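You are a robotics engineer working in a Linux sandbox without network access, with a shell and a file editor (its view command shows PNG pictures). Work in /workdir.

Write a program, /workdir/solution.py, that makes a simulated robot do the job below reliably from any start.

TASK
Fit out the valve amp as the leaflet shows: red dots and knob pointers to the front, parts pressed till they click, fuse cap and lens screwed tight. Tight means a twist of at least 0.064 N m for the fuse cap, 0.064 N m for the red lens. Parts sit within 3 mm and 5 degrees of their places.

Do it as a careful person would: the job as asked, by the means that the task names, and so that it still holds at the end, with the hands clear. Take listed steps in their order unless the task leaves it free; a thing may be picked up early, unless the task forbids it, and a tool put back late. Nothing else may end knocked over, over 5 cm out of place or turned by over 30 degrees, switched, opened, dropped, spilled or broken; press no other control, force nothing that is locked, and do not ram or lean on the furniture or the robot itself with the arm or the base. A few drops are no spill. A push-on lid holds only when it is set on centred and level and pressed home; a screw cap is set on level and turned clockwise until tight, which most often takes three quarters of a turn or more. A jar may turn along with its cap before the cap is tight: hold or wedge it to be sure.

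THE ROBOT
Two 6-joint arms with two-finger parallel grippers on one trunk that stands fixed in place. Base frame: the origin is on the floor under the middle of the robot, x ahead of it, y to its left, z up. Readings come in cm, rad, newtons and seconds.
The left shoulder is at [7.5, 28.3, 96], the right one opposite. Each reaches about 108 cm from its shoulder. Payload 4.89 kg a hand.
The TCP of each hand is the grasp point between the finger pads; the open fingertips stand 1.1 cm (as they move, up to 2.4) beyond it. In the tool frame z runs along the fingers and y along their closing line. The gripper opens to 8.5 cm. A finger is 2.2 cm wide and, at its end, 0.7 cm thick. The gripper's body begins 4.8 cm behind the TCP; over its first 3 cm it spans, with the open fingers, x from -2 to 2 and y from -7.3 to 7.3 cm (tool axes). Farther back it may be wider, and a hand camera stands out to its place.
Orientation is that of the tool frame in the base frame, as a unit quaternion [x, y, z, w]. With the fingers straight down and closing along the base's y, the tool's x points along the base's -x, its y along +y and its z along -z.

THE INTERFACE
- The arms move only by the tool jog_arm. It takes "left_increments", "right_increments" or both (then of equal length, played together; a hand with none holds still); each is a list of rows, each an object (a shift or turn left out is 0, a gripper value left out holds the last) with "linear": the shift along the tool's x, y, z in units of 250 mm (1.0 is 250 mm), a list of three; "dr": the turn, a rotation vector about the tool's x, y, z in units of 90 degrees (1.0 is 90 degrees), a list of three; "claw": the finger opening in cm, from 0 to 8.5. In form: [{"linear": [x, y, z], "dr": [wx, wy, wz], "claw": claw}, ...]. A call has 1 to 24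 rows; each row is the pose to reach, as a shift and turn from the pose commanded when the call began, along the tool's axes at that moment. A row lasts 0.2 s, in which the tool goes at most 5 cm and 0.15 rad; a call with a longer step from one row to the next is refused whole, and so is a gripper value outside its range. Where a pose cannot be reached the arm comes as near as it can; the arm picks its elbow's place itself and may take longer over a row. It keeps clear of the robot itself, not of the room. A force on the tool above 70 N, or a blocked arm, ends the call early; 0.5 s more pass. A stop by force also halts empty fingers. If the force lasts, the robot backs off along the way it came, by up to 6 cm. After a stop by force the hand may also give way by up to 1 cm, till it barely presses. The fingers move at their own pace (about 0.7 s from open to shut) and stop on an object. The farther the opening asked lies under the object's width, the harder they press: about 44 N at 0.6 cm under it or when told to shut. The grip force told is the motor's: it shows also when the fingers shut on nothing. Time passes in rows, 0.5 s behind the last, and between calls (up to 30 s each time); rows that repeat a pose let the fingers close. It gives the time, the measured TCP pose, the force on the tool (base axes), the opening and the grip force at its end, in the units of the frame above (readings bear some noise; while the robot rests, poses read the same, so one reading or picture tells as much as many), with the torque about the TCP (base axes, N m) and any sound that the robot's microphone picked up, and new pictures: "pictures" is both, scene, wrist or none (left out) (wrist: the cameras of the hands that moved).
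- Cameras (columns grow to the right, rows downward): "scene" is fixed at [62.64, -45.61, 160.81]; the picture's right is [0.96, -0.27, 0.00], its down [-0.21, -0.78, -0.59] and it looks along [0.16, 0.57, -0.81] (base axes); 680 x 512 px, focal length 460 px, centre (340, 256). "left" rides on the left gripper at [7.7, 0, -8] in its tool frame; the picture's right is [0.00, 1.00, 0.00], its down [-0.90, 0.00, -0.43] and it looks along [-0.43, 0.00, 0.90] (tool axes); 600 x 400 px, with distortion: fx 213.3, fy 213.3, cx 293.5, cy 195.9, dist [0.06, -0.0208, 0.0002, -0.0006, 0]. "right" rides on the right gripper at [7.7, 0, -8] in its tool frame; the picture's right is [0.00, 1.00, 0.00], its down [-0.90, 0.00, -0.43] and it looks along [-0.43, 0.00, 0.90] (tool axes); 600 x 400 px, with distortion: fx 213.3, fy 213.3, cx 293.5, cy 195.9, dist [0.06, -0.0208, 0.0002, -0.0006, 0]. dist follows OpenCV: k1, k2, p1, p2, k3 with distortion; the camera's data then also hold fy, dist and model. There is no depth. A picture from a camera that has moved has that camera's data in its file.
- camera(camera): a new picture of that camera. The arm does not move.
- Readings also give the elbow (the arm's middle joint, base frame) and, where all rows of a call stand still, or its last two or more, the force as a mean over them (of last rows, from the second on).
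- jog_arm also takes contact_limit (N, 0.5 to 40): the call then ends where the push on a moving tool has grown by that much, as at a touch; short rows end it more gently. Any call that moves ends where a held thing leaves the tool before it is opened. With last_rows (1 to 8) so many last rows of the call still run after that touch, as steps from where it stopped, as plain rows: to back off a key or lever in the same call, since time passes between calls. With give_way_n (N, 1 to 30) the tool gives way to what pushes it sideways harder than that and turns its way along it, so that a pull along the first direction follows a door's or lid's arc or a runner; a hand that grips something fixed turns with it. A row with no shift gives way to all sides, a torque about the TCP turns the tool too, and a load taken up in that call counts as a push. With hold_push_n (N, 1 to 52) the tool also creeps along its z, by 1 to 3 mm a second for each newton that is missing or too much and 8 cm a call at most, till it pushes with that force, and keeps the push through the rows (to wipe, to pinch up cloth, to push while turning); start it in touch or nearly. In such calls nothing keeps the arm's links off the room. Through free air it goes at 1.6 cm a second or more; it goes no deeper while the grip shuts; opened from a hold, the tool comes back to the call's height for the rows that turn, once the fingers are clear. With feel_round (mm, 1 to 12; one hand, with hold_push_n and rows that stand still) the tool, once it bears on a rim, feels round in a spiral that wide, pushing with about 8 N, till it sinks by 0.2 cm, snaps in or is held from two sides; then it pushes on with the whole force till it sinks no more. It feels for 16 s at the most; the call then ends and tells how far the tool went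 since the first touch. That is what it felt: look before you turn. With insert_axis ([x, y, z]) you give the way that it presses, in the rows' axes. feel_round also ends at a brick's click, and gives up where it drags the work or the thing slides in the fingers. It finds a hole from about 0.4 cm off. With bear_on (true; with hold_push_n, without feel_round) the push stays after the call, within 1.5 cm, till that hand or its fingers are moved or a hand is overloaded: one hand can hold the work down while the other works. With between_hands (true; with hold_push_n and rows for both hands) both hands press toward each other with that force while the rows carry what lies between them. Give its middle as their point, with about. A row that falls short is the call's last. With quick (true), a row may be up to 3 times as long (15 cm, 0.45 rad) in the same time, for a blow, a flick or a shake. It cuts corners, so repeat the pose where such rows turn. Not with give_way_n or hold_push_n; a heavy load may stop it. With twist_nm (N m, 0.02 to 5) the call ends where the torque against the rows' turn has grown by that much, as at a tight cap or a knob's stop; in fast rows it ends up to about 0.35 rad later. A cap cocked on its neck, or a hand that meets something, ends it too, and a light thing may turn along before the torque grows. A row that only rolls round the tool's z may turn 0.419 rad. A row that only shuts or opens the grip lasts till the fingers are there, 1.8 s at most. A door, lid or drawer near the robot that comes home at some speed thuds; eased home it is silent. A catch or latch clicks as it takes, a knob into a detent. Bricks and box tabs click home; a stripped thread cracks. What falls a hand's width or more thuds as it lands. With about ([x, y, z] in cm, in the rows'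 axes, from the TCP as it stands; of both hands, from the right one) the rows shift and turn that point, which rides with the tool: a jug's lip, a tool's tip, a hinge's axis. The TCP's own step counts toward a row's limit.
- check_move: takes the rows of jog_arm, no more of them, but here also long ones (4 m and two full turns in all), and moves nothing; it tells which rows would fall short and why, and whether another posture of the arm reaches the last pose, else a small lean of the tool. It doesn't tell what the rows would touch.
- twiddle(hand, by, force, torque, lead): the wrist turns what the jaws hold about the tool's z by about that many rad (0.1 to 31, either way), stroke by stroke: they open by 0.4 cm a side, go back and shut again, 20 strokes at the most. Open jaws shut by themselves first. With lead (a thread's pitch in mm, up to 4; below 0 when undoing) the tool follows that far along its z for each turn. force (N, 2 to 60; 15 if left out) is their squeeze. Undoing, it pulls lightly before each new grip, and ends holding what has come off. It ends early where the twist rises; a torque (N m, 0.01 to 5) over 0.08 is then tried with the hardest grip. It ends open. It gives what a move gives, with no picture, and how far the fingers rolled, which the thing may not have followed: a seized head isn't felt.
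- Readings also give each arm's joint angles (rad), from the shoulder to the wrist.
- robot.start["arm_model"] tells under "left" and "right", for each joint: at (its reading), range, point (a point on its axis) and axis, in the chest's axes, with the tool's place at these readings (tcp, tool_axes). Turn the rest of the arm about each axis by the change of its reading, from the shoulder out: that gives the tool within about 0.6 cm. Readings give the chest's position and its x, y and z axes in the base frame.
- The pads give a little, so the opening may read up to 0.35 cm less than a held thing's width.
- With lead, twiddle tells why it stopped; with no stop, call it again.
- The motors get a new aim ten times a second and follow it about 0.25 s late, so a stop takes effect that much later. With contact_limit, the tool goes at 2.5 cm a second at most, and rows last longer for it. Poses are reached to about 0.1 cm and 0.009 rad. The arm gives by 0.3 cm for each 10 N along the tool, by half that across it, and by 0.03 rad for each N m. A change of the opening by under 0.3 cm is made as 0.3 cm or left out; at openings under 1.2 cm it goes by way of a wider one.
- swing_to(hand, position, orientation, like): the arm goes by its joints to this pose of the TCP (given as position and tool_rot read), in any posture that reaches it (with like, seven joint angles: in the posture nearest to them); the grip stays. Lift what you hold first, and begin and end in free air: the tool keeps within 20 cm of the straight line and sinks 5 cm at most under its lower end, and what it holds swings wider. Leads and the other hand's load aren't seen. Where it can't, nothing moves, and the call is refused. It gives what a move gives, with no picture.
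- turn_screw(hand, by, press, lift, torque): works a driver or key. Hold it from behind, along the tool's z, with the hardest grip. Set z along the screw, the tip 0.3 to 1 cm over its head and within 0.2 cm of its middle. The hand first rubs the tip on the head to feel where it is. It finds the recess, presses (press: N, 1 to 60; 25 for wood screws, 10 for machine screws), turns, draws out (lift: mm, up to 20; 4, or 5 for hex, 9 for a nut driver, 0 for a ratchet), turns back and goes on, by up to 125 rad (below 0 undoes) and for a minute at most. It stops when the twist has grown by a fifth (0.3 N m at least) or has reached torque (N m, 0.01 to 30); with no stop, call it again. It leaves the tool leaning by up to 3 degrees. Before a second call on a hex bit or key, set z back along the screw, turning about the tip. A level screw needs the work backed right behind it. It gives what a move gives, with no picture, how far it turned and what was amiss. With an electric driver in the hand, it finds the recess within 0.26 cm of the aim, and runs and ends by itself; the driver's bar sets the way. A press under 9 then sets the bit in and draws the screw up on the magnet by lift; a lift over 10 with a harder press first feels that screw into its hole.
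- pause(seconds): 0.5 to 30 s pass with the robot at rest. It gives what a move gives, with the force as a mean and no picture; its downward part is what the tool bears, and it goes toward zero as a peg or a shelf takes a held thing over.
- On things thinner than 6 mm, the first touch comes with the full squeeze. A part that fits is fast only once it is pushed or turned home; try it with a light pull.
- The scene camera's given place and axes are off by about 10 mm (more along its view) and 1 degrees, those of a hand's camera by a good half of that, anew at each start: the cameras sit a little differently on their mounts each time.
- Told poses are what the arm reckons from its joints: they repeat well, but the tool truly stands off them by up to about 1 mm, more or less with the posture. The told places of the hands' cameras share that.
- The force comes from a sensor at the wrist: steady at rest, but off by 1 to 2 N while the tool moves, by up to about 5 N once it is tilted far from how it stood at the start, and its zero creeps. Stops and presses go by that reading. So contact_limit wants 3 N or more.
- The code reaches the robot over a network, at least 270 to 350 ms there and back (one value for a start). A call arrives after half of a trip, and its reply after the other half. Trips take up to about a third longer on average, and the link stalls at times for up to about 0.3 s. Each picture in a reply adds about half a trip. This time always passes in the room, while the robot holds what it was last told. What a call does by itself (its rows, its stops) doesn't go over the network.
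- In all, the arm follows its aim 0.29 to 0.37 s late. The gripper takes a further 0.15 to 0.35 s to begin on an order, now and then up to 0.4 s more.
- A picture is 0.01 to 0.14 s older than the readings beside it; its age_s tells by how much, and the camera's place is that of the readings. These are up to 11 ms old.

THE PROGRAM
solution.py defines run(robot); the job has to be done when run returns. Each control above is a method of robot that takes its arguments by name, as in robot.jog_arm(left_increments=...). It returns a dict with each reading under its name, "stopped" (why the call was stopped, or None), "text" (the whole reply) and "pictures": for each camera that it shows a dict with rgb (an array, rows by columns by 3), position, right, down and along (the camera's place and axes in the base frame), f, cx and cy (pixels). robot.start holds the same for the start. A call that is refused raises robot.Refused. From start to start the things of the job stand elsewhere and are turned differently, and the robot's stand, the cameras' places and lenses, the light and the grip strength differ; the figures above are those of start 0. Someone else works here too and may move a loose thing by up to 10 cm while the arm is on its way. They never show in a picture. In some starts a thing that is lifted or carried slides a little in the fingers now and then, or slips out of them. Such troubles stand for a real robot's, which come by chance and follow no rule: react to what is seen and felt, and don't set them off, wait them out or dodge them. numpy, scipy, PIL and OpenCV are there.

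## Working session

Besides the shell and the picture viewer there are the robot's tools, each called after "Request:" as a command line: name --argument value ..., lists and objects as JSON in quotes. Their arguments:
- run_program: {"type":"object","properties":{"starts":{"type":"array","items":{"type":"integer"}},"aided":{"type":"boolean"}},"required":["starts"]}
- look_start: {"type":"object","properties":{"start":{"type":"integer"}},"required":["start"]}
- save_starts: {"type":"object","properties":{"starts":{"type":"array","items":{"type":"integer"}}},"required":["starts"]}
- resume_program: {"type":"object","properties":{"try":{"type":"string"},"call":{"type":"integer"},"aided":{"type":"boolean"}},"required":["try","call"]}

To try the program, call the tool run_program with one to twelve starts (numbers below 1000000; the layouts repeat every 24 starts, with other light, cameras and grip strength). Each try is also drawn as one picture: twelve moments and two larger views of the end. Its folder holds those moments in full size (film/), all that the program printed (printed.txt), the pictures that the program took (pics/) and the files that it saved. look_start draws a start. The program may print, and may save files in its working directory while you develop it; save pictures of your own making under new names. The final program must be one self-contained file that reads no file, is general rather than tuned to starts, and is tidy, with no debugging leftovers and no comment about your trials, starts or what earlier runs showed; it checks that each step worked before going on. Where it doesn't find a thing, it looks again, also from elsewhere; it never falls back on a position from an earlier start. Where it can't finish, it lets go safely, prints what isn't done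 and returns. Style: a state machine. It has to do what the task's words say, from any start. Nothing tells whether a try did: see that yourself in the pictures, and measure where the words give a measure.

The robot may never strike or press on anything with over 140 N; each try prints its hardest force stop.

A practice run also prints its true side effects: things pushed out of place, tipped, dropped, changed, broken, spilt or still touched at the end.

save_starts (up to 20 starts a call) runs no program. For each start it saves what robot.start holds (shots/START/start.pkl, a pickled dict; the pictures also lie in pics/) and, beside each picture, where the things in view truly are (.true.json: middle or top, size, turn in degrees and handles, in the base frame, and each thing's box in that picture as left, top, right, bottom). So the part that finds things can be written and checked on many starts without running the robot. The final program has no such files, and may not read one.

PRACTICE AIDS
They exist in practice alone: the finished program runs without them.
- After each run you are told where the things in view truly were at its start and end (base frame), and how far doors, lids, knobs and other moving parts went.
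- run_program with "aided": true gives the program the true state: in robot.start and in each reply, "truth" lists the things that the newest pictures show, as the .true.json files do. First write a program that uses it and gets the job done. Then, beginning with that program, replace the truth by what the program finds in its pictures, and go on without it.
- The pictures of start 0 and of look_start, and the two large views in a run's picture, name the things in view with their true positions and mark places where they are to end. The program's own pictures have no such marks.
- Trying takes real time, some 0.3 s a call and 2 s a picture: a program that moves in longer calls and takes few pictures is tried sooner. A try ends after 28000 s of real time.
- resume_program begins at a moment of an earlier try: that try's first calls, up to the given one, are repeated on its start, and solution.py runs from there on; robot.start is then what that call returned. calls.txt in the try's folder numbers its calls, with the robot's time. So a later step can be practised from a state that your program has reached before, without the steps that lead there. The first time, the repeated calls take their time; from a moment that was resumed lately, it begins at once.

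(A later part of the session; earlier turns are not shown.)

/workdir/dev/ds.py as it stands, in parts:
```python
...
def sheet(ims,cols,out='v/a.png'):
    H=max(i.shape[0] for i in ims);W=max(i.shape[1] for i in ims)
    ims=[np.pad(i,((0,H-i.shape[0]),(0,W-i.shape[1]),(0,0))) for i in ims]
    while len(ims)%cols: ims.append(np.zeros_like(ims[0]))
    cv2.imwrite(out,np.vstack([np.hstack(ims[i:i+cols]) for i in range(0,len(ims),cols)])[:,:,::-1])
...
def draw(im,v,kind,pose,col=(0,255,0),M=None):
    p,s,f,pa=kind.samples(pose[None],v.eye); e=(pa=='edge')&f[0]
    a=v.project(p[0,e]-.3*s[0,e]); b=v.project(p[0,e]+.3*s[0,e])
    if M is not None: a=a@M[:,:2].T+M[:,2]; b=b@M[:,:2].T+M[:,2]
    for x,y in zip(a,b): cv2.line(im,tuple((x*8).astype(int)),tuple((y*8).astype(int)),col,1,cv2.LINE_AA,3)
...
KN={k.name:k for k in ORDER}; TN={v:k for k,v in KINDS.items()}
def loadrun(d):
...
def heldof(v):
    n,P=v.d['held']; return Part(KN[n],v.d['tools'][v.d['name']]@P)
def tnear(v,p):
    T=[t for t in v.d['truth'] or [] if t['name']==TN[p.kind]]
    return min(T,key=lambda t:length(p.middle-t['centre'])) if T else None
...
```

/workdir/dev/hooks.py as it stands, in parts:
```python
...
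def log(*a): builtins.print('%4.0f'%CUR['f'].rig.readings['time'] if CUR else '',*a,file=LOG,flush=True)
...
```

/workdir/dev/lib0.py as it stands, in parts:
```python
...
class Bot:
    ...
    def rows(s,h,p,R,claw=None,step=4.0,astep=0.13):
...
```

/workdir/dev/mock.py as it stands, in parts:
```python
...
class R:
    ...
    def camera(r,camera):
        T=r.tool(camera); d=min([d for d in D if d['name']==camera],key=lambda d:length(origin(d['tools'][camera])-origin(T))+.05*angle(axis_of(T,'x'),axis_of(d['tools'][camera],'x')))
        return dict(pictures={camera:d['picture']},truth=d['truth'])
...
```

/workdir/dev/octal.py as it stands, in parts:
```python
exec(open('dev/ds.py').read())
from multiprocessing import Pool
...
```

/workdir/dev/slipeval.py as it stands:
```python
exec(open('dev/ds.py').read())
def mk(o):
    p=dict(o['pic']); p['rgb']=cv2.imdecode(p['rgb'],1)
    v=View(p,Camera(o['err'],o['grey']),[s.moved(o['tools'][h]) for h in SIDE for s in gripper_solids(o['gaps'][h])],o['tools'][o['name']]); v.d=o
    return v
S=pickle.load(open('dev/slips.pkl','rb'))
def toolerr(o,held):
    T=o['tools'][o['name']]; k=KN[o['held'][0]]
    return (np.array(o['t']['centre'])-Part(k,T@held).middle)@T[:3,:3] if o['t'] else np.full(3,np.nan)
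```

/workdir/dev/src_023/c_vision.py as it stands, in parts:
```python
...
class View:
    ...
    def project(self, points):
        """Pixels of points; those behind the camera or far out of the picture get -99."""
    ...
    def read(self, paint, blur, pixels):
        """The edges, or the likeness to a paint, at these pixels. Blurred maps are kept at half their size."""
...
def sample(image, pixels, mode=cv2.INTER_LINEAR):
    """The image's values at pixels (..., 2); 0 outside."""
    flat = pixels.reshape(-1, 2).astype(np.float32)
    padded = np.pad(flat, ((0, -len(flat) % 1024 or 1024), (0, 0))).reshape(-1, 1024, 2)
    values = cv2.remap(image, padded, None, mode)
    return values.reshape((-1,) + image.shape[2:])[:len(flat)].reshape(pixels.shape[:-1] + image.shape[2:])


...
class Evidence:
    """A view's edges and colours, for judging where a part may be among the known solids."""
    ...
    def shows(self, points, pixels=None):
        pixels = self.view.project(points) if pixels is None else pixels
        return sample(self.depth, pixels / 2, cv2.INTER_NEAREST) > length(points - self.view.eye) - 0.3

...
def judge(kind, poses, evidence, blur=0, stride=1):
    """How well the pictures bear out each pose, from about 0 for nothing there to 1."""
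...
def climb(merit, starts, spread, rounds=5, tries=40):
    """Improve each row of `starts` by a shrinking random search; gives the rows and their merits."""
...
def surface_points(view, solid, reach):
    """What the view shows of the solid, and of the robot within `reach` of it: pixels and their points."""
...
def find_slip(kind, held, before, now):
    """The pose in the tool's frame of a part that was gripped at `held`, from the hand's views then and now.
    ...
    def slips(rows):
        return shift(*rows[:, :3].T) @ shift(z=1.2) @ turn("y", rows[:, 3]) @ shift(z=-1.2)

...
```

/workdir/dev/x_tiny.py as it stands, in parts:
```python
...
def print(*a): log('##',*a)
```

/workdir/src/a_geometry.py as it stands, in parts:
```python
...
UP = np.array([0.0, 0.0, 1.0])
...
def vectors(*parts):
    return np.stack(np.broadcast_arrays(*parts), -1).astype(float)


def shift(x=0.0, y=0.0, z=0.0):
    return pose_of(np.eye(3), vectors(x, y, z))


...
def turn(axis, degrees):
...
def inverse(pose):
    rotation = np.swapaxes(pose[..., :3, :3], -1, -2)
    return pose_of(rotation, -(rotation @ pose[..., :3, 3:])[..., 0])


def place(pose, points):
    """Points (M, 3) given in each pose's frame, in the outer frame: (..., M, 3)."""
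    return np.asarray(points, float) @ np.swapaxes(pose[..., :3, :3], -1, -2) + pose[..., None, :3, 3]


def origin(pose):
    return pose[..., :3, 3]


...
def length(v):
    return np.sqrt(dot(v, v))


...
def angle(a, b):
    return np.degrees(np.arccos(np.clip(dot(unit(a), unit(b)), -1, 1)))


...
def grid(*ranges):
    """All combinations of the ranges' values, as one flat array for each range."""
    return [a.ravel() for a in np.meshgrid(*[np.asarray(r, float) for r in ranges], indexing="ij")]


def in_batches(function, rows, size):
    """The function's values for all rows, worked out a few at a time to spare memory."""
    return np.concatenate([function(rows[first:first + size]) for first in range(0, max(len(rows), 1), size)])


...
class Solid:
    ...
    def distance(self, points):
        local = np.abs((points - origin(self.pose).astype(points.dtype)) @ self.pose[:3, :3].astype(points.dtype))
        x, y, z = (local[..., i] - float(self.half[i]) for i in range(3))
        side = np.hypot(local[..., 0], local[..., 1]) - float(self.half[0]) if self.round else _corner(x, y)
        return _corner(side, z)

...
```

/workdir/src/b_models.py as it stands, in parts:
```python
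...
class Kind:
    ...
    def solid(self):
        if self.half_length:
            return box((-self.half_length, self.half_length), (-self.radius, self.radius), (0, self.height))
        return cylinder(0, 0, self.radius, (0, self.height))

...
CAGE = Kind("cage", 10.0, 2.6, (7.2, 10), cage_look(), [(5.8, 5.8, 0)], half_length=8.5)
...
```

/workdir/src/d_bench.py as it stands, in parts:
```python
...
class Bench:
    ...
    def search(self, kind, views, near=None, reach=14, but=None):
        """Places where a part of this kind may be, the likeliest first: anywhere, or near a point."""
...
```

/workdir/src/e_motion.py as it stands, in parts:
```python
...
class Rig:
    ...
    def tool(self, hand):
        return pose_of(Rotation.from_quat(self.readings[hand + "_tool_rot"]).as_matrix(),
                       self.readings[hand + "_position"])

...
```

View /workdir/v/a.png

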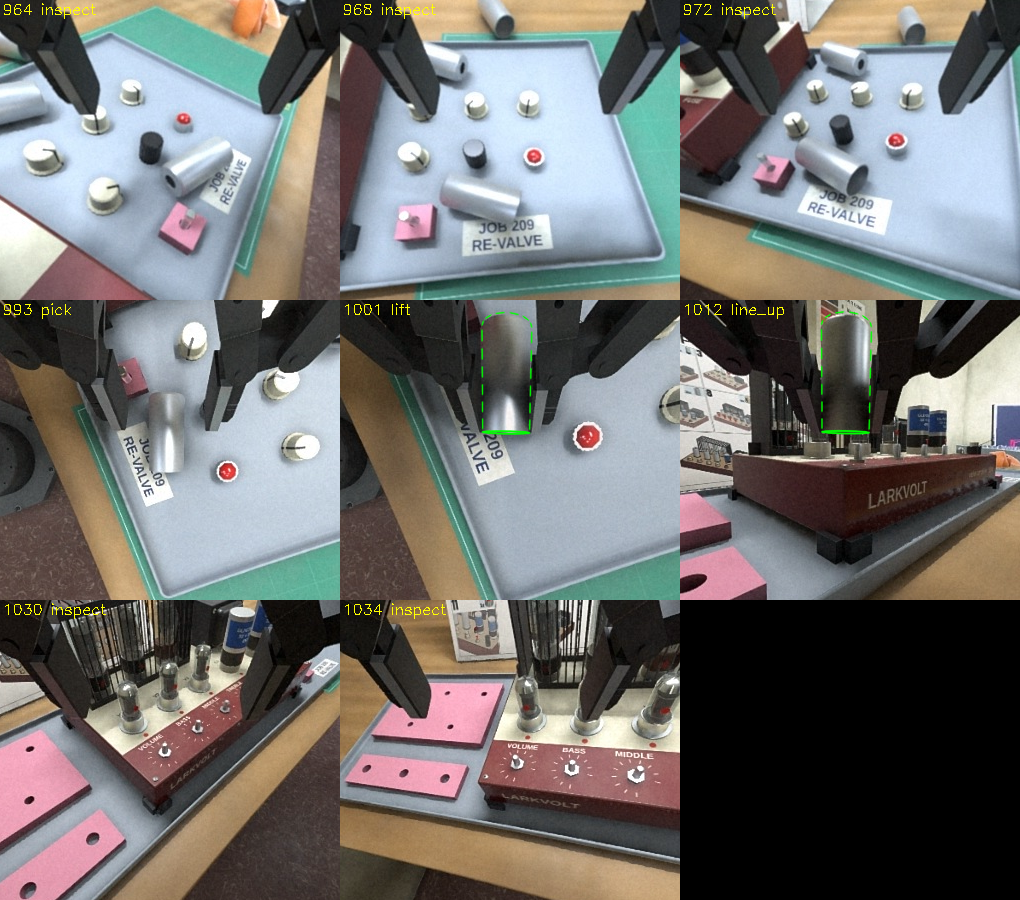

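```bash
cd /workdir && cat > dev/stands.py <<'EOF'
import glob,re,sys
for f in sorted(glob.glob('runs/0%s*/log.txt'%sys.argv[1])):
    L=open(f).read().split('\n'); out=[]; k=None
    for i,l in enumerate(L):
        m=re.search(r'exam . \d ([a-z ]+) \[',l)
        if m: k=m[1]
        m=re.search(r'plan (\S+) (.).* tilt(\d+) lean(\d+) tip(\S+) .*-> \[(.*)\]',l)
        if m:
            s=[float(x) for x in m[6].split()]
            if s[3]==3: continue
            nxt=[x for x in L[i+1:i+14] if ' exam ' in x and k in x][:1]; e=re.search(r'exam . (\d).*?\[(.*?)\]',nxt[0]) if nxt else None
            r=[float(x) for x in e[2].split()] if e else None
            out.append('%s t%s/%s %s%.0f,%.0f%s'%(k[:3],m[3],m[5],'ULI'[int(s[3])],s[0],s[1],'?' if not e else ' LOST' if e[1]=='0' else ' FELL' if r[3]!=s[3] else ' (%.1f)'%((r[0]-s[0])**2+(r[1]-s[1])**2)**.5))
    if out: print(f[5:-8],' | '.join(out))
EOF
python dev/stands.py '2[12349]'; cat src/f_planning.py
```

```text
021_start12 shi t60/1.9 U-2,28 (0.1) | shi t90/1.1 L-10,-34 (0.3)
021_start16 cap t90/2.1 L1,34 (0.1) | shi t60/1.7 U-2,27 FELL | shi t60/2.6 U-9,25 FELL | shi t60/2.6 U-9,35 FELL | shi t60/2.6 U-9,35 (0.1)
021_start22 shi t60/2.6 U-2,27 (0.2) | fus t90/1.1 L-9,-21 (0.1) | fus t53/1.7 U-9,-34 (0.1)
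022_start1 cap t90/3.0 L-2,31 (0.2) | sma t90/1.8 L-10,34 (1.0) | shi t90/3.8 L-10,-34 (0.1) | shi t90/2.9 L6,29 (3.2) | shi t90/2.9 L-10,-34 (0.2) | shi t60/2.8 U-2,31 (0.3)
022_start14 cap t90/2.1 L-1,24 (0.1) | cap t90/6.8 L5,24 (0.0) | shi t90/1.1 L-10,-34 (1.0) | shi t90/2.9 L-10,-34 (0.2) | shi t90/2.9 L-8,-37 (1.4)
022_start17 cap t90/4.9 L-1,24 (0.0) | shi t105/3.9 L-9,-7 LOST | shi t90/2.9 L-10,-34 (0.1) | shi t90/2.9 L-8,-37 (0.6) | shi t90/2.9 L-10,-34 LOST
022_start2 cap t105/5.1 L4,24 (0.5) | shi t60/3.7 U-9,26 (0.3) | shi t90/1.1 L-10,-34 (0.3) | shi t60/5.2 U-9,27 (0.3)
022_start21 cap t105/6.0 L-1,25 (0.2) | shi t105/2.2 L-10,-34 (0.3) | shi t60/4.5 U-2,28 (0.1) | shi t90/2.9 L-10,-34 (1.4) | shi t60/4.5 U-9,-27 (0.2)
022_start23 cap t84/0.9 L-1,28 (0.2) | shi t90/1.1 L-10,-34 (0.1) | shi t90/2.9 L-10,-34 (0.3)
022_start5 cap t90/5.8 L1,35 (0.1) | shi t60/4.4 U-9,-27 (0.3)
022_start6 shi t90/1.1 L9,-34 (0.2) | shi t60/4.5 U-2,24 (0.4) | shi t60/1.7 U-2,22 (0.3)
022_start7 cap t90/2.1 L-1,29 (0.2) | sma t100/0.9 L-10,24 (7.6) | sma t106/0.9 L-10,24 (7.6) | sma t101/0.9 L-10,31 (14.2) | sma t106/0.9 L-2,35 LOST | sma t98/0.8 L6,21 (0.1) | shi t60/1.7 U-9,26 (0.2) | shi t90/2.0 L-10,-34 (0.1)
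023_start10 shi t90/1.1 L-10,-34 (1.0) | shi t60/2.8 U-9,26 (0.1)
023_start11 cap t90/3.1 L6,23 (0.2) | shi t90/2.9 L-10,-34 (1.3)
023_start13 shi t90/2.9 L-10,-34 (2.0)
023_start15 shi t105/1.3 L-9,23 (0.4)
023_start18 shi t60/1.9 U-9,33 (0.1) | shi t90/2.9 L-10,-34 (1.7)
023_start19 cap t90/2.2 L-1,24 (0.0) | cap t90/2.2 L-1,34 (0.1) | shi t60/3.7 U-9,-27 (0.1)
023_start20 shi t105/2.2 L-9,23 (0.3) | shi t53/5.2 U-9,33 (0.1) | shi t105/1.3 L-9,24 (0.3)
023_start4 cap t90/4.0 L-1,34 (0.1) | cap t105/3.3 L-1,34 (0.2) | shi t105/1.3 L-9,23 (0.1) | shi t105/1.3 L-9,23 (0.4)
023_start8 shi t90/2.0 L-10,-34 (0.1) | shi t105/2.2 L-8,-31 (0.4)
023_start9 shi t90/4.7 L-9,32 (1.0) | shi t60/1.9 U-9,-27 (0.1)
029_start120 cap t90/4.9 L-1,34 (0.2) | cap t105/6.0 L-1,34 (0.1) | shi t105/1.3 L-10,-34 (0.3) | shi t60/2.8 U-9,27 (0.1) | shi t105/3.9 L-10,-34 (0.1)
029_start121 shi t90/2.9 L-10,-34 (0.9) | shi t60/2.8 U-2,29 (0.1) | shi t90/2.9 L-10,-34 (0.2)
029_start122 cap t90/3.1 L-1,24 (0.0) | shi t60/3.7 U-9,26 (0.2) | shi t105/1.3 L-9,23 (0.3) | shi t60/5.2 U-9,26 (0.1)
029_start123 shi t53/1.7 U-9,24 (0.0)
029_start126 shi t60/1.9 U-9,22 (0.1) | shi t60/2.8 U-2,26 (0.2) | shi t60/1.7 U-2,27 (0.1)
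029_start127 sma t93/0.8 L-10,24 (0.4) | shi t60/1.7 U-9,23 (0.2) | shi t90/2.0 L-10,-34 (0.3)
029_start132 cap t90/4.0 L-1,30 (0.6) | shi t60/0.8 U-9,15 LOST | shi t90/1.1 L-10,-34 (0.3)
029_start136 cap t90/2.2 L8,-35 (0.0) | shi t53/1.9 U-9,33 (0.1) | shi t60/2.6 U-9,35 (0.0)
029_start137 cap t90/4.9 L-1,34 (0.1) | shi t105/2.1 L-10,-34 (0.0) | shi t90/2.9 L-10,-34 (0.3) | shi t60/4.5 U-9,-27 (0.1)
029_start142 cap t90/1.3 L3,24 (0.0) | shi t60/2.6 U-2,27 (0.3) | fus t90/1.1 L-10,21 (0.0) | fus t53/1.7 U-9,-27 (0.1)
029_start143 cap t90/3.1 L-1,34 (10.0) | shi t90/1.1 L-10,-34 (0.8) | shi t90/4.7 L-10,-34 (0.3) | shi t90/2.9 L-10,-34 (0.4)


# ---------------------------------------------------------------- planning grasps

BACK_OFF, SET_DOWN_COST = 5.0, 3.0


@dataclass
class Plan:
    """One move of a part: `grasp` is the tool's pose in the part's frame, `target` where the part goes,
    and `width` what the fingers are to close on."""
    cost: float
    hand: str = None
    grasp: np.ndarray = None
    target: Part = None
    width: float = None


@lru_cache(None)
def turns_of(kind):
    """The angles about its axis at which a part can be gripped: the cage and a knob only by their flats."""
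    return np.arange(0, 360, 180) if kind is CAGE else np.arange(15, 360, 30) if kind is KNOB else np.arange(0, 360, 15)


def contact_of(kind, grips, offset=0):
    """How much of the part's length is between the pads at each grip; none where it is in the gripper's way."""
    tip, axis = fingertip(kind.width), vectors(offset, 0, np.linspace(*kind.body, 60))
    x, _, z = np.moveaxis((axis - origin(grips)[:, None]) @ grips[:, :3, :3], -1, 0)
    touching = (np.abs(x) < 1.05) & (z < tip - 0.1) & (z > tip - 3.6)
    room = clearance(place_balls(grips, gripper_balls(kind.width + 0.8)), [kind.solid])
    return touching.mean(1) * np.ptp(kind.body) * (room > 0.3)


def pad_grips(kind):
    """Grips that have a good length of the part between the pads."""
    tilts = [0, 180] + [sign * tilt for sign in (-1, 1) for tilt in (15, 30, 38, 45, 53, 60, 75, 90, 105, 120, 135)]
    heights = np.linspace(kind.body[0] + 0.25, kind.body[1] - 0.25, int(np.clip(np.ptp(kind.body) / 0.6, 3, 7)))
    offsets = np.linspace(-6, 6, 7) if kind is CAGE else [0]
    tilt, height, bite, offset = grid(tilts, heights, (0.25, 0.6, 1.0, 1.4), offsets)
    grips = shift(offset, 0, height) @ turn("y", tilt) @ POINTING_DOWN @ shift(z=bite - fingertip(kind.width))
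    contact = contact_of(kind, grips, offset[:, None])
    good = contact > min(1.0, 0.5 * np.ptp(kind.body))
    cost = np.maximum(2.4 - contact, 0) + 0.12 * np.abs(offset) + 0.15 / bite
    return grips[good], tilt[good], cost[good]


def corner_grips(kind):
    """Last resorts for a tiny part that has fallen over: the fingers' corners reach just past its axis."""
    tilt, height = grid([sign * tilt for sign in (-1, 1) for tilt in (38, 45, 90, 120, 127)],
                        np.linspace(-0.6, kind.body[1] - 0.4, 8))
    side, corner = np.sign(tilt), np.where(np.abs(tilt) > 90, -1.1, 1.1)
    grips = (shift((0.04 - 0.85 * kind.radius) * side, 0, height) @ turn("y", tilt) @ POINTING_DOWN
             @ shift(corner * side, 0, -fingertip(kind.width)))
    contact = contact_of(kind, grips)
    good = contact > 0.45 * kind.radius
    return grips[good], tilt[good], 7 - contact[good]


@lru_cache(None)
def grips_of(kind):
    """The ways to pinch a part across its axis: tool poses by grip and turn, and each grip's tilt and cost."""
    grips, tilt, cost = map(np.concatenate, zip(pad_grips(kind), *[corner_grips(kind)] * (kind in TINY)))
    return turn("z", turns_of(kind)) @ grips[:, None], tilt, cost


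class Planner:
    """Chooses hands, grasps and, where a part can't go to its seat in one move, places to set it down."""

    def __init__(self, bench):
        self.bench, self.hands, self.boldness = bench, list(SIDE), 0.0

    def strain(self, hand, gap, tools, rise, solids, least=0.08):
        """How awkward it is to come to, and go from, each of these tool poses; infinite where it can't be done."""
        if len(tools) > 1 and tools.size > 16 * 1500:
            size = max(len(tools) * 16 * 1200 // tools.size, 1)
            return in_batches(lambda some: self.strain(hand, gap, some, rise, solids, least), tools, size)
        cost = np.full(tools.shape[:-2], np.inf)
        lean = angle(axis_of(tools, "z"), -UP)
        these = np.flatnonzero(lean < 63)
        tools = tools.reshape(-1, 4, 4)[these]
        postures, slack = posture_for(hand, np.array([tools, tools @ shift(z=-BACK_OFF), shift(z=rise) @ tools]))
        slack, balls = slack.min(0), gripper_balls(gap)
        good = np.flatnonzero(slack > 0.7)
        close = clearance(place_balls(tools[good], balls), solids, 1) - least
        good, close = good[close > 0], close[close > 0]
        ways = [shift(z=up) @ tools[good] for up in np.arange(0.8, rise, 1.6)]
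        ways += [tools[good] @ shift(z=-back) for back in (1.5, 3.2, BACK_OFF)]
        room = clearance(place_balls(np.array(ways), balls), solids, 1).min(0)
        room = np.minimum(room, clearance(arm_at(hand, postures[0, good])[1], solids, 2) - 1) - least
        cost.flat[these[good]] = np.where(room > 0, (lean.flat[these[good]] / 30) ** 2 + 1.5 / slack[good]
                                          + 0.15 / (close + 0.08) + 0.3 / (np.abs(room) + 0.08), np.inf)
        return cost

    def strains(self, part, but, wanted=None):
        """The strain by hand, grip and turn for a part that rests, or is to rest, like this."""
        grasps, _, base = grips_of(part.kind)
        solids, rise = self.bench.obstacles(but), self.bench.rise(part, but)
        costs = np.full((len(self.hands),) + grasps.shape[:2], np.inf)
        for i, hand in enumerate(self.hands):
            these = np.s_[:] if wanted is None else wanted[i]
            costs[i, these] = self.strain(hand, part.kind.width + 0.6, part.pose @ grasps[these], rise, solids)
        return costs + base[:, None] / 2 + self.boldness * RANDOM.uniform(size=costs.shape)

    def at_seat(self, seat, but):
        """Strains at the seat, for grips that can press or screw and that show the hand's camera the mark."""
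        kind, tilt = seat.kind, grips_of(seat.kind)[1]
        steep = np.abs(tilt) <= (0 if kind in SCREWED else 45)
        costs = self.strains(seat, but, [steep] * len(self.hands)) + (tilt[:, None] / 30) ** 2
        if kind.mark:
            away = np.abs(wrap(turns_of(kind)))
            costs += np.where(away <= (15 if kind is KNOB else 30), (away / 20) ** 2, np.inf) + 1.0 * (tilt[:, None] < 0)
        return costs

    def move(self, part, source, target, there, same_turn=False):
        """The cheapest move to the target; the part is turned about its axis as suits the arm, unless `same_turn`."""
        kind = part.kind
        costs = source + (there if same_turn else there.min(2, keepdims=True))
        hand, grip, start = np.unravel_index(costs.argmin(), costs.shape)
        turned = turns_of(kind)[start if same_turn else there[hand, grip].argmin()] - turns_of(kind)[start]
        target = replace(target, pose=target.pose @ turn("z", turned))
        return Plan(costs.min(), self.hands[hand], grips_of(kind)[0][grip, start], target, kind.width)

    def plan(self, part, seat):
        """The first move of the cheapest way to bring the part to its seat."""
        kind = part.kind
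        source, onward = self.strains(part, part), self.at_seat(seat, part)
        best = self.move(part, source, seat, onward, True) if part.marked else (
            Plan(np.inf) if kind.mark else self.move(part, source, seat, onward))
        onward, facing = onward.min(2), kind.mark and part.stance in (UPRIGHT, IN_HOLE)
        for moves, stance in enumerate((UPRIGHT,) if kind is CAGE else (UPRIGHT, LYING, LYING), 1):
            if best.cost < (moves + 1) * SET_DOWN_COST or np.isinf(source.min()):
                break
            wanted = np.isfinite(source.min(2)) | np.isfinite(onward) | (stance == UPRIGHT)
            nearer = onward
            for stand in self.bench.stands(kind, stance, part):
                there = self.strains(stand, part, wanted)
                there += (there.min(2) + onward).min() + SET_DOWN_COST + stand_cost(stand)
                nearer = np.minimum(nearer, there.min(2))
                option = self.move(part, source, stand, there, facing and stance == UPRIGHT)
                turned = facing and angle(axis_of(stand.pose, "x"), axis_of(part.pose, "x")) > 40
                if option.cost < best.cost and (turned or stand.stance != part.stance or length(stand.middle - part.middle) > 1):
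                    best = option
            onward = nearer
        return best

    def rescue(self, part):
        """A move that frees a part from a tight place, by a grip with little room or from end to end."""
        kind, solids, rise = part.kind, self.bench.obstacles(part), self.bench.rise(part, part)

        def across(rows):
            return (turn("z", 180 * rows[:, 0]) @ shift(z=np.mean(kind.body) + rows[:, 1] * np.ptp(kind.body) / 2)
                    @ turn("y", 150 * rows[:, 2]) @ POINTING_DOWN @ shift(z=0.65 + 0.35 * rows[:, 3] - fingertip(kind.width)))

        def endwise(rows):
            return (shift(z=kind.height / 2) @ turn("z", 180 * rows[:, 0]) @ turn("x", 90)
                    @ turn("z", 180 * (rows[:, 2] > 0)) @ turn("y", 90)
                    @ shift(0.25 * kind.radius * rows[:, 1], 0, 0.5 + 0.4 * rows[:, 3] - fingertip(kind.height)))

        best, flat_ended = Plan(np.inf), kind.body == (0, kind.height)
        for hand, (grasps, width) in product(self.hands, [(across, kind.width)] + [(endwise, kind.height)] * flat_ended):
            def merit(rows):
                rows = np.clip(rows, -1, 1)
                return 0.5 * rows[:, 3] - self.strain(hand, width + 0.5, part.pose @ grasps(rows), rise, solids, -0.15)

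            rows = RANDOM.uniform(-1, 1, (60000, 4))
            rows, merits = climb(merit, rows[np.argsort(-merit(rows))[:6]], 0.05)
            if -merits.max() < best.cost:
                grasp = grasps(np.clip(rows, -1, 1))[merits.argmax()]
                plan = self.put_aside(hand, Part(kind, inverse(grasp)), width, part)
                best = min(best, replace(plan, cost=plan.cost / 2 - merits.max()), key=lambda plan: plan.cost)
        return best

    def put_aside(self, hand, held, width, but=None, rather=UPRIGHT):
        """The easiest place to set down a part as the hand holds it, if possible in the stance `rather`."""
        kind, grasp, best = held.kind, inverse(held.pose), Plan(np.inf)
        for stance in (UPRIGHT,) if kind is CAGE else (UPRIGHT, LYING):
            for stand in self.bench.stands(kind, stance, but):
                if but and length(stand.middle - but.middle) < 2:
                    continue
                poses = stand.pose @ turn("z", np.arange(0, 360, 180 if kind is CAGE else 10))
                costs = self.strain(hand, width + 0.6, poses @ grasp, self.bench.rise(stand, but), self.bench.obstacles(but))
                costs += (stance != rather) * 2 * SET_DOWN_COST + stand_cost(stand) + self.boldness * RANDOM.uniform()
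                if costs.min() < best.cost:
                    best = Plan(costs.min(), hand, grasp, replace(stand, pose=poses[costs.argmin()]), width)
        return best

    def free_rolls(self, hand, tool, gap):
        """How far, back and forth, the tool can roll where it is."""
        rolls = np.arange(-102, 103, 3)
        tools = tool @ turn("z", rolls)
        room = clearance(place_balls(shift(z=0.2) @ tools, gripper_balls(gap)), self.bench.obstacles())
        blocked = rolls[(posture_for(hand, tools)[1] < 0.7) | (room < 0.35)]
        first, last = blocked[blocked < 0].max(initial=-99) + 3, blocked[blocked > 0].min(initial=99) - 3
        spare = max(last - first - 100, 0) / (last - first + 1e-9)
        return first * (1 - spare), last * (1 - spare)

    def opening(self, width, tool, but=None):
        """How far to open the fingers around a part: they stay as far from other things as from it."""
        solids, way_in = self.bench.obstacles(but), tool @ shift(z=-np.array([0, 0.7, 1.5, 3]))
        tightest = np.minimum(clearance(place_balls(way_in, gripper_balls(width + 0.55)), solids) - 0.03, 0.3)
        for margin in (0.9, 0.7, 0.55, 0.42):
            balls = gripper_balls(width + 2 * margin)
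            if (clearance(place_balls(shift(z=margin) @ tool, balls), solids) > 0.7 * margin
                    and (clearance(place_balls(way_in, balls), solids) > tightest).all()):
                return width + 2 * margin
        return width + 0.55


def stand_cost(stand):
    """A part that is set down up on the amp could fall off it."""
    return 0.3 * max(stand.pose[2, 3] - PLATE_HEIGHT + 3, 0) * (stand.kind is not CAGE)
```

```bash
cd /workdir && cat > /tmp/t.py <<'EOF'
exec(open('dev/ds.py').read())
D,V=loadrun('029_start121'); W=[v for v in V if 345<v.d['time']<600 and v.d['held']]; ims=[]
g=None
for v in W:
    if v.d['state']=='lift': g=v
    P=find_slip(CAGE,g.d['held'][1],g,v) if v is not g else None
    if P is not None: S=P@inverse(g.d['held'][1]); print(v.d['time'],origin(P)-origin(g.d['held'][1]),np.degrees(Rotation.from_matrix(S[:3,:3]).as_rotvec()))
    im=cv2.resize(v.rgb,None,fx=1,fy=1)
    draw(im,v,CAGE,v.tool@g.d['held'][1])
    if P is not None: draw(im,v,CAGE,v.tool@P,(255,0,0))
    im=np.ascontiguousarray(im[::-1,::-1][:,130:470]); cv2.putText(im,'%d %s'%(v.d['time'],v.d['state']),(2,14),0,.5,(255,255,0)); ims.append(im)
sheet(ims[:6],3)
EOF
python /tmp/t.py; grep -n " 419 " runs/029_start121/log.txt
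```

```text
375.1 [0.81 0.   1.9 ] [0.   5.68 0.  ]
509.2 [0.09 0.   0.42] [ 0.   -0.03  0.  ]
516.5 [0.09 0.   0.38] [ 0.   -0.34  0.  ]
523.1 [0.03 0.   0.4 ] [ 0.   -0.82  0.  ]
34: 419    press -0@5.91 0@5.58 -0@5.08 -0@4.74 -0@4.42 -1@4.02 -1@3.65 -1@3.33 0@3.00 -1@2.64 -1@2.23 -1@1.92 -1@1.51 -0@1.27 -1@0.82 6@0.75 
```

View /workdir/v/a.png

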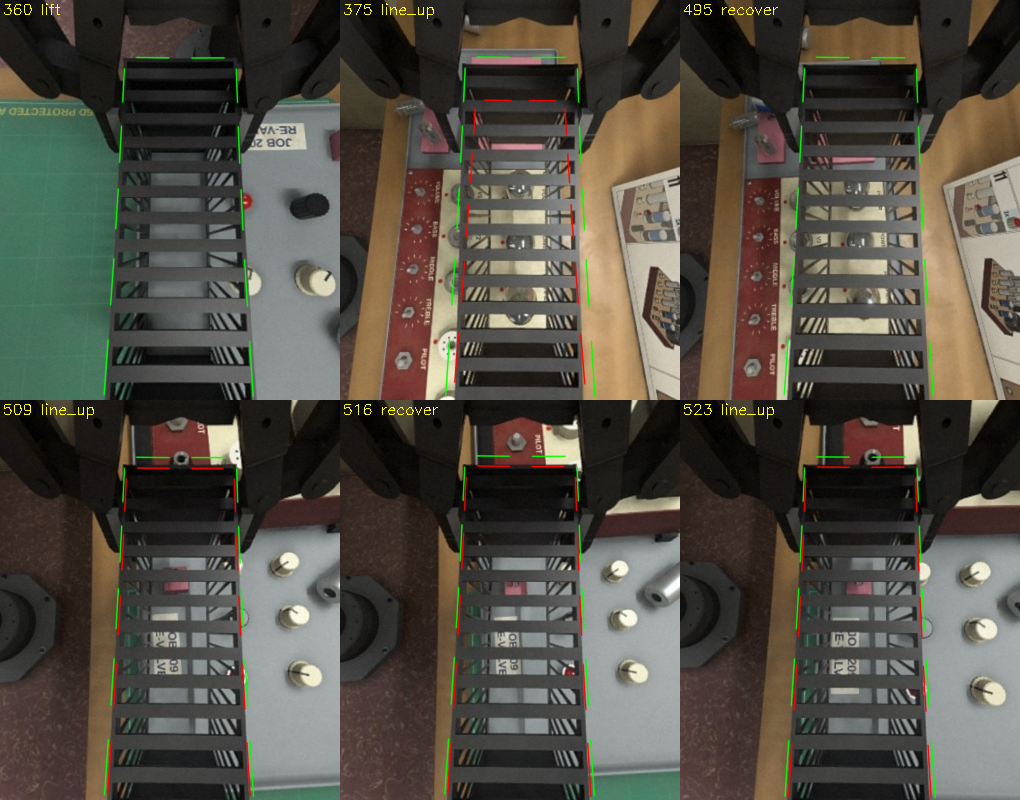

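```bash
cd /workdir && cat > /tmp/t.py <<'EOF'
exec(open('dev/ds.py').read())
import os
OUT=[]
for d in sorted(glob.glob('runs/02[0-9]_start*')):
    if not os.path.exists(d+'/shots.pkl') or d[5:8] in('025','028'): continue
    D,V=loadrun(d.split('/')[1]); g=None
    def pack(v): x=v.d; return dict(run=d[5:],pic=x['picture'],name=x['name'],err=D['errors'][x['name']],grey=v.camera.grey,tools=x['tools'],gaps=x['gaps'],held=x['held'],t=tnear(v,heldof(v)),state=x['state'],time=x['time'])
    for v in V:
        x=v.d
        if x['held'] and x['state']=='lift': g=pack(v)
        if x['held'] and x['state'] in('line_up','recover') and g: OUT.append((g,pack(v)))
pickle.dump(OUT,open('dev/slips.pkl','wb')); print(len(OUT))
EOF
python /tmp/t.py; cat > dev/octslip.py <<'EOF'
exec(open('dev/slipeval.py').read())
from multiprocessing import Pool
def job(x):
    a,b=x; k=KN[a['held'][0]]; P=find_slip(k,a['held'][1],mk(a),mk(b))
    e=toolerr(b,a['held'][1])
    if P is None: return (a['run'],b['time'],k.name,e,b['t']['tilt'],None) if length(e)>.3 else None
    S=P@inverse(a['held'][1])
    return (a['run'],b['time'],k.name,e,b['t'] and b['t']['tilt'],'->',toolerr(b,P),'est',place(S,[[0,0,1.2]])[0]-[0,0,1.2],np.degrees(Rotation.from_matrix(S[:3,:3]).as_rotvec())[1].round(1))
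X=[x for x in S if x[0]['held'][0][:3] in sys.argv[1:]]; print(len(X))
with Pool(2) as p:
    for r in p.imap(job,X):
        if r: print(*r)
EOF
export OMP_NUM_THREADS=1; time python dev/octslip.py cag cap sma kno len
```

```text
836
480
022_start1 1194.6 small valve [0.96 0.01 1.13] 91 None
022_start1 1400.8 small valve [-0.9  -0.05 -0.61] 3 -> [-0.62 -0.05 -2.41] est [-0.29 -0.    1.8 ] 0.6
022_start5 460.1 capacitor [-0.82 -0.01  0.63] 1 -> [ 0.07 -0.01 -0.16] est [-0.94 -0.    0.81] 1.6
022_start5 495.6 capacitor [-0.8   0.01  0.65] 0 -> [ 0.07  0.01 -0.03] est [-0.92 -0.    0.72] 2.1
022_start5 499.9 capacitor [-0.78 -0.    0.61] 4 -> [ 0.1  -0.   -0.12] est [-0.97 -0.    0.79] 3.5
022_start5 536.7 capacitor [-0.85  0.03  0.52] 1 -> [ 0.22  0.03 -0.36] est [-1.27 -0.    1.03] 7.5
022_start5 541.4 capacitor [-0.89  0.02  0.51] 5 -> [ 0.12  0.02 -0.34] est [-1.21 -0.    1.  ] 7.7
022_start6 562.5 capacitor [ 0.11  0.11 -1.02] 17 None
022_start6 570.1 capacitor [ 0.14 -0.06 -1.05] 16 -> [ 0.18 -0.06 -1.98] est [0.01 0.   0.93] -13.2
022_start7 2160.7 knob [-0.24 -0.15 -0.15] 0 None
023_start11 651.7 capacitor [-0.21  0.01  0.35] 2 -> [ 0.04  0.01 -0.23] est [-0.24  0.    0.57] -0.9
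023_start20 676.1 capacitor [-0.09 -0.02  0.23] 2 -> [ 0.03 -0.02 -0.18] est [-0.1  -0.    0.39] -1.0
029_start121 375.1 cage [nan nan nan] None -> [nan nan nan] est [0.02 0.   2.32] 5.8
029_start121 509.2 cage [nan nan nan] None -> [nan nan nan] est [0.15 0.   0.39] -0.2
029_start121 516.5 cage [nan nan nan] None -> [nan nan nan] est [0.17 0.   0.31] -0.9
029_start121 523.1 cage [nan nan nan] None -> [nan nan nan] est [0.11 0.   0.49] 0.4
real	2m33.386s
user	4m39.678s
sys	0m21.020s
```

```bash
cd /workdir && cat > /tmp/t.py <<'EOF'
exec(open('dev/slipeval.py').read())
a,b=[x for x in S if x[0]['run']=='029_start121' and x[0]['held'][0]=='cage'][0]
kind,held,before,now=CAGE,a['held'][1],mk(a),mk(b)
print(inverse(held))
pixels, points = surface_points(before, kind.solid.moved(before.tool @ held), 0.2)
own = np.flatnonzero(np.min([solid.distance(points) for solid in before.screens], 0) > 0.15)[::2]
pattern, points = sample(before.texture, pixels[own]), place(inverse(before.tool), points[own]); print(len(own))
pattern,points=pattern[::5],points[::5]
evidence = Evidence(now, [])
def slips(rows): return shift(*rows[:, :3].T) @ shift(z=1.2) @ turn("y", rows[:, 3]) @ shift(z=-1.2)
def parts(rows):
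    moved = place(now.tool @ slips(rows), points)
    found = sample(now.texture, now.project(moved)) * evidence.shows(moved)[..., None]
    alike = (pattern * found).sum((1, 2)) / np.sqrt((pattern ** 2).sum() * (found ** 2).sum((1, 2)) + 1e-6)
    return np.c_[alike,judge(kind, now.tool @ slips(rows) @ held, [evidence])]
merit=lambda r:in_batches(lambda q:parts(q)@[.8,1],r,100)
x,z,t=grid(np.arange(-1,1.1,.1),np.arange(-.5,2.5,.1),np.arange(-10,11,2)); rows=vectors(x,0,z,t); m=merit(rows)
ch=[]
for i in np.argsort(-m):
    if all(length(rows[i,:3]-rows[j,:3])>.5 for j in ch): ch.append(i)
    if len(ch)>7: break
R,M=climb(merit,rows[ch],[.05,.03,.06,1],5)
for r,m,p in zip(R,M,parts(R)): print(r,round(m,2),p)
print(parts(np.zeros((1,4))),judge(kind,(before.tool@held)[None],[Evidence(before,[])]))
ims=[]
for v,P in ((before,held),(now,slips(R[M.argmax()][None])[0]@held)):
    im=cv2.resize(v.rgb,None,fx=2,fy=2); draw(im,v,CAGE,v.tool@P,M=np.array([[2,0,.5],[0,2,.5]])); ims.append(np.ascontiguousarray((255*(im[::-1,::-1][60:,380:860]/255.)**.6).astype(np.uint8)))
sheet(ims,2)
EOF
python /tmp/t.py
```

```text
[[ 0.97  0.    0.26 -6.17]
 [ 0.   -1.    0.   -0.  ]
 [ 0.26  0.   -0.97  8.09]
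 [ 0.    0.    0.    1.  ]]
21483
[-0.9   0.04 -0.33 -6.61] 0.53 [0.35 0.25]
[ 0.06  0.05  0.2  -6.22] 0.54 [0.38 0.24]
[ 1.05  0.04  0.54 -6.34] 0.51 [0.31 0.26]
[ 0.77  0.03  0.19 -7.6 ] 0.43 [0.07 0.37]
[-0.77  0.02  1.03  3.39] 0.33 [0.17 0.2 ]
[-0.99  0.02  0.53 -2.52] 0.34 [0.21 0.17]
[0.02 0.02 2.33 5.86] 0.31 [0.13 0.21]
[ 0.03  0.02  0.78 -2.95] 0.35 [0.21 0.18]
[[0.06 0.03]] [0.23]
```

View /workdir/v/a.png

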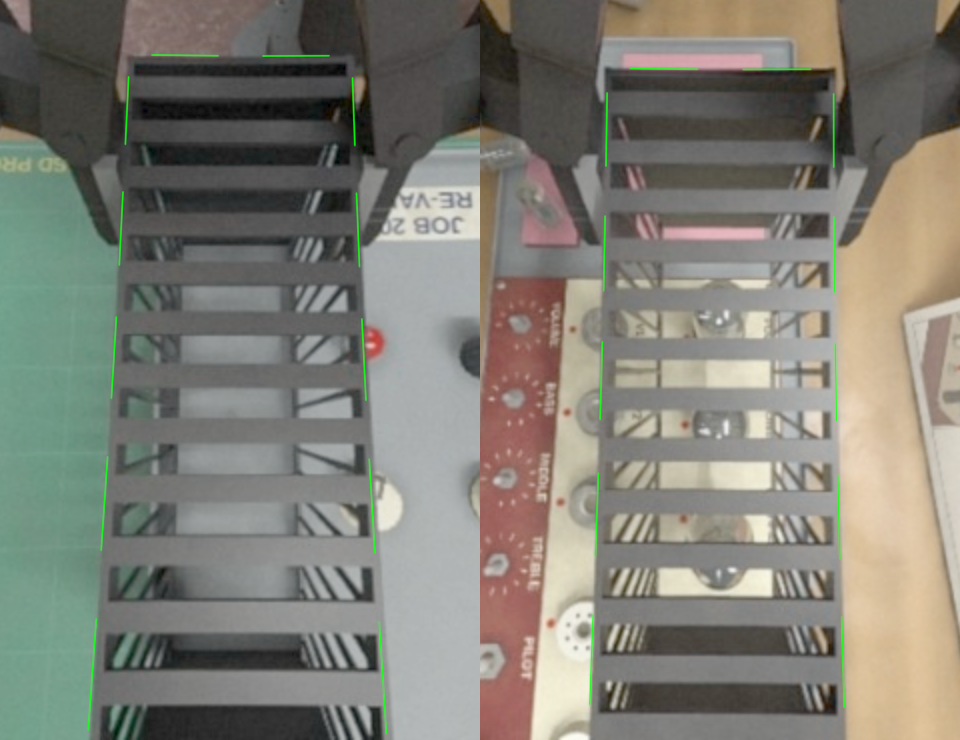

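```bash
cd /workdir && cat > /tmp/t.py <<'EOF'
exec(open('dev/slipeval.py').read())
from multiprocessing import Pool
def job(x):
    a,b=x; kind,held,before,now=KN[a['held'][0]],a['held'][1],mk(a),mk(b)
    pixels, points = surface_points(before, kind.solid.moved(before.tool @ held), 0.2)
    own = np.flatnonzero(np.min([solid.distance(points) for solid in before.screens], 0) > 0.15); own=own[::len(own)//3000+1]
    pattern, points = sample(before.texture, pixels[own]), place(inverse(before.tool), points[own])
    evidence = Evidence(now, [])
    def slips(rows): return shift(*rows[:, :3].T) @ shift(z=1.2) @ turn("y", rows[:, 3]) @ shift(z=-1.2)
    def parts(rows):
        moved = place(now.tool @ slips(rows), points)
        found = sample(now.texture, now.project(moved)) * evidence.shows(moved)[..., None]
        alike = (pattern * found).sum((1, 2)) / np.sqrt((pattern ** 2).sum() * (found ** 2).sum((1, 2)) + 1e-6)
        return np.c_[alike,judge(kind, now.tool @ slips(rows) @ held, [evidence])]
    merit=lambda r:in_batches(lambda q:parts(q)@[.8,1],r,100)
    z,t=grid([0,.1,.2,.3],np.arange(-14,15,1)); rows=vectors(0,0,z,t); m=merit(rows)
    R,M=climb(merit,rows[np.argsort(-m)[:2]],[.05,.03,.06,1],4); G=inverse(held)
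    return '%s %s off%.1f z%.1f tilt%.0f -> %s %.2f/%.2f'%(a['run'][:3]+'/'+a['run'][9:],a['name'][0],place(G,[[0,0,1.5]])[0,0],G[2,3],angle(G[:3,2],-UP),R[M.argmax()][[0,2,3]].round(1),M.max(),merit(np.zeros((1,4)))[0])
with Pool(2) as p:
    for r in p.imap(job,[x for x in S if x[0]['held'][0]=='cage' and x[1]['time']-x[0]['time']<40]): print(r)
EOF
export OMP_NUM_THREADS=1; python /tmp/t.py
```

```text
020/0 l off-5.6 z8.8 tilt30 -> [-0. -0. -0.] 0.52/0.30
020/22 l off-5.8 z8.1 tilt15 -> [ 0. -0.  0.] 0.62/0.57
020/5 l off0.2 z8.1 tilt15 -> [-0.  -0.  -0.6] 0.69/0.63
021/12 l off-5.8 z8.1 tilt15 -> [-0.  -0.1 -0.6] 0.90/0.76
021/16 r off0.0 z8.1 tilt0 -> [-0.   0.  -0.2] 0.73/0.62
021/21 l off3.8 z8.1 tilt15 -> [-0.   0.   0.2] 0.57/0.35
021/22 l off5.8 z8.1 tilt15 -> [ 0.  -0.1  0.1] 0.62/0.47
022/1 l off-5.8 z8.1 tilt15 -> [-0.   0.1 -1.7] 0.58/0.22
022/14 l off-5.8 z9.1 tilt30 -> [ 0.   0.1 -0.1] 0.71/0.39
022/2 l off-5.8 z8.1 tilt15 -> [-0.  -0.  -0.3] 0.58/0.48
022/21 l off-3.8 z8.1 tilt15 -> [-0.  -0.  -0.2] 0.67/0.54
022/23 l off-5.8 z8.1 tilt15 -> [-0.   0.  -0.1] 0.66/0.62
022/5 l off0.2 z8.1 tilt15 -> [ 0.  -0.  -0.3] 0.66/0.55
022/6 l off-5.8 z8.1 tilt15 -> [-0.  0. -0.] 0.67/0.64
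022/7 r off-3.8 z8.1 tilt15 -> [-0.   0.   0.1] 0.78/0.76
023/10 l off-5.8 z8.1 tilt15 -> [-0.  -0.  -0.2] 0.93/0.90
023/11 l off0.2 z8.1 tilt15 -> [0.  0.  0.6] 0.50/0.39
023/13 l off-5.8 z9.1 tilt30 -> [0.  0.  0.1] 0.74/0.72
023/15 l off-5.8 z8.1 tilt15 -> [ 0.1  0.1 -1.3] 0.44/0.32
023/18 l off-5.8 z8.1 tilt15 -> [-0.   0.   0.6] 0.60/0.48
023/19 l off-5.6 z8.0 tilt30 -> [-0.   0.2  0.2] 0.57/0.48
023/20 l off-5.8 z8.1 tilt15 -> [-0.   0.  -0.1] 0.58/0.52
023/4 l off-5.8 z8.1 tilt15 -> [0.1 0.  0. ] 0.74/0.48
023/8 l off-5.8 z8.1 tilt15 -> [ 0.  -0.   0.3] 0.72/0.61
023/9 l off-1.8 z8.1 tilt15 -> [-0.  -0.  -0.1] 0.56/0.34
029/120 l off-5.8 z9.1 tilt30 -> [-0.   0.  -0.1] 0.81/0.75
029/121 l off-5.8 z8.1 tilt15 -> [ 0.   0.2 -6.1] 0.51/0.08
029/121 l off0.0 z8.1 tilt0 -> [0.1 0.  0.5] 0.71/0.59
029/122 l off-5.8 z8.1 tilt15 -> [-0.  -0.   0.4] 0.62/0.58
029/123 r off-3.8 z8.1 tilt15 -> [ 0.  -0.  -0.4] 0.94/0.84
029/126 l off-5.8 z8.1 tilt15 -> [ 0.  -0.   0.1] 0.80/0.64
029/127 r off-3.8 z8.1 tilt15 -> [ 0.  0. -0.] 0.70/0.51
029/132 l off-5.8 z8.1 tilt15 -> [-0.  -0.   0.5] 0.66/0.43
029/137 l off-5.6 z8.8 tilt30 -> [-0.   0.   0.8] 0.80/0.73
029/142 l off-5.8 z8.1 tilt15 -> [ 0.  -0.   0.4] 0.70/0.62
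029/143 l off-5.8 z8.1 tilt15 -> [-0.  -0.  -0.4] 0.78/0.41
```

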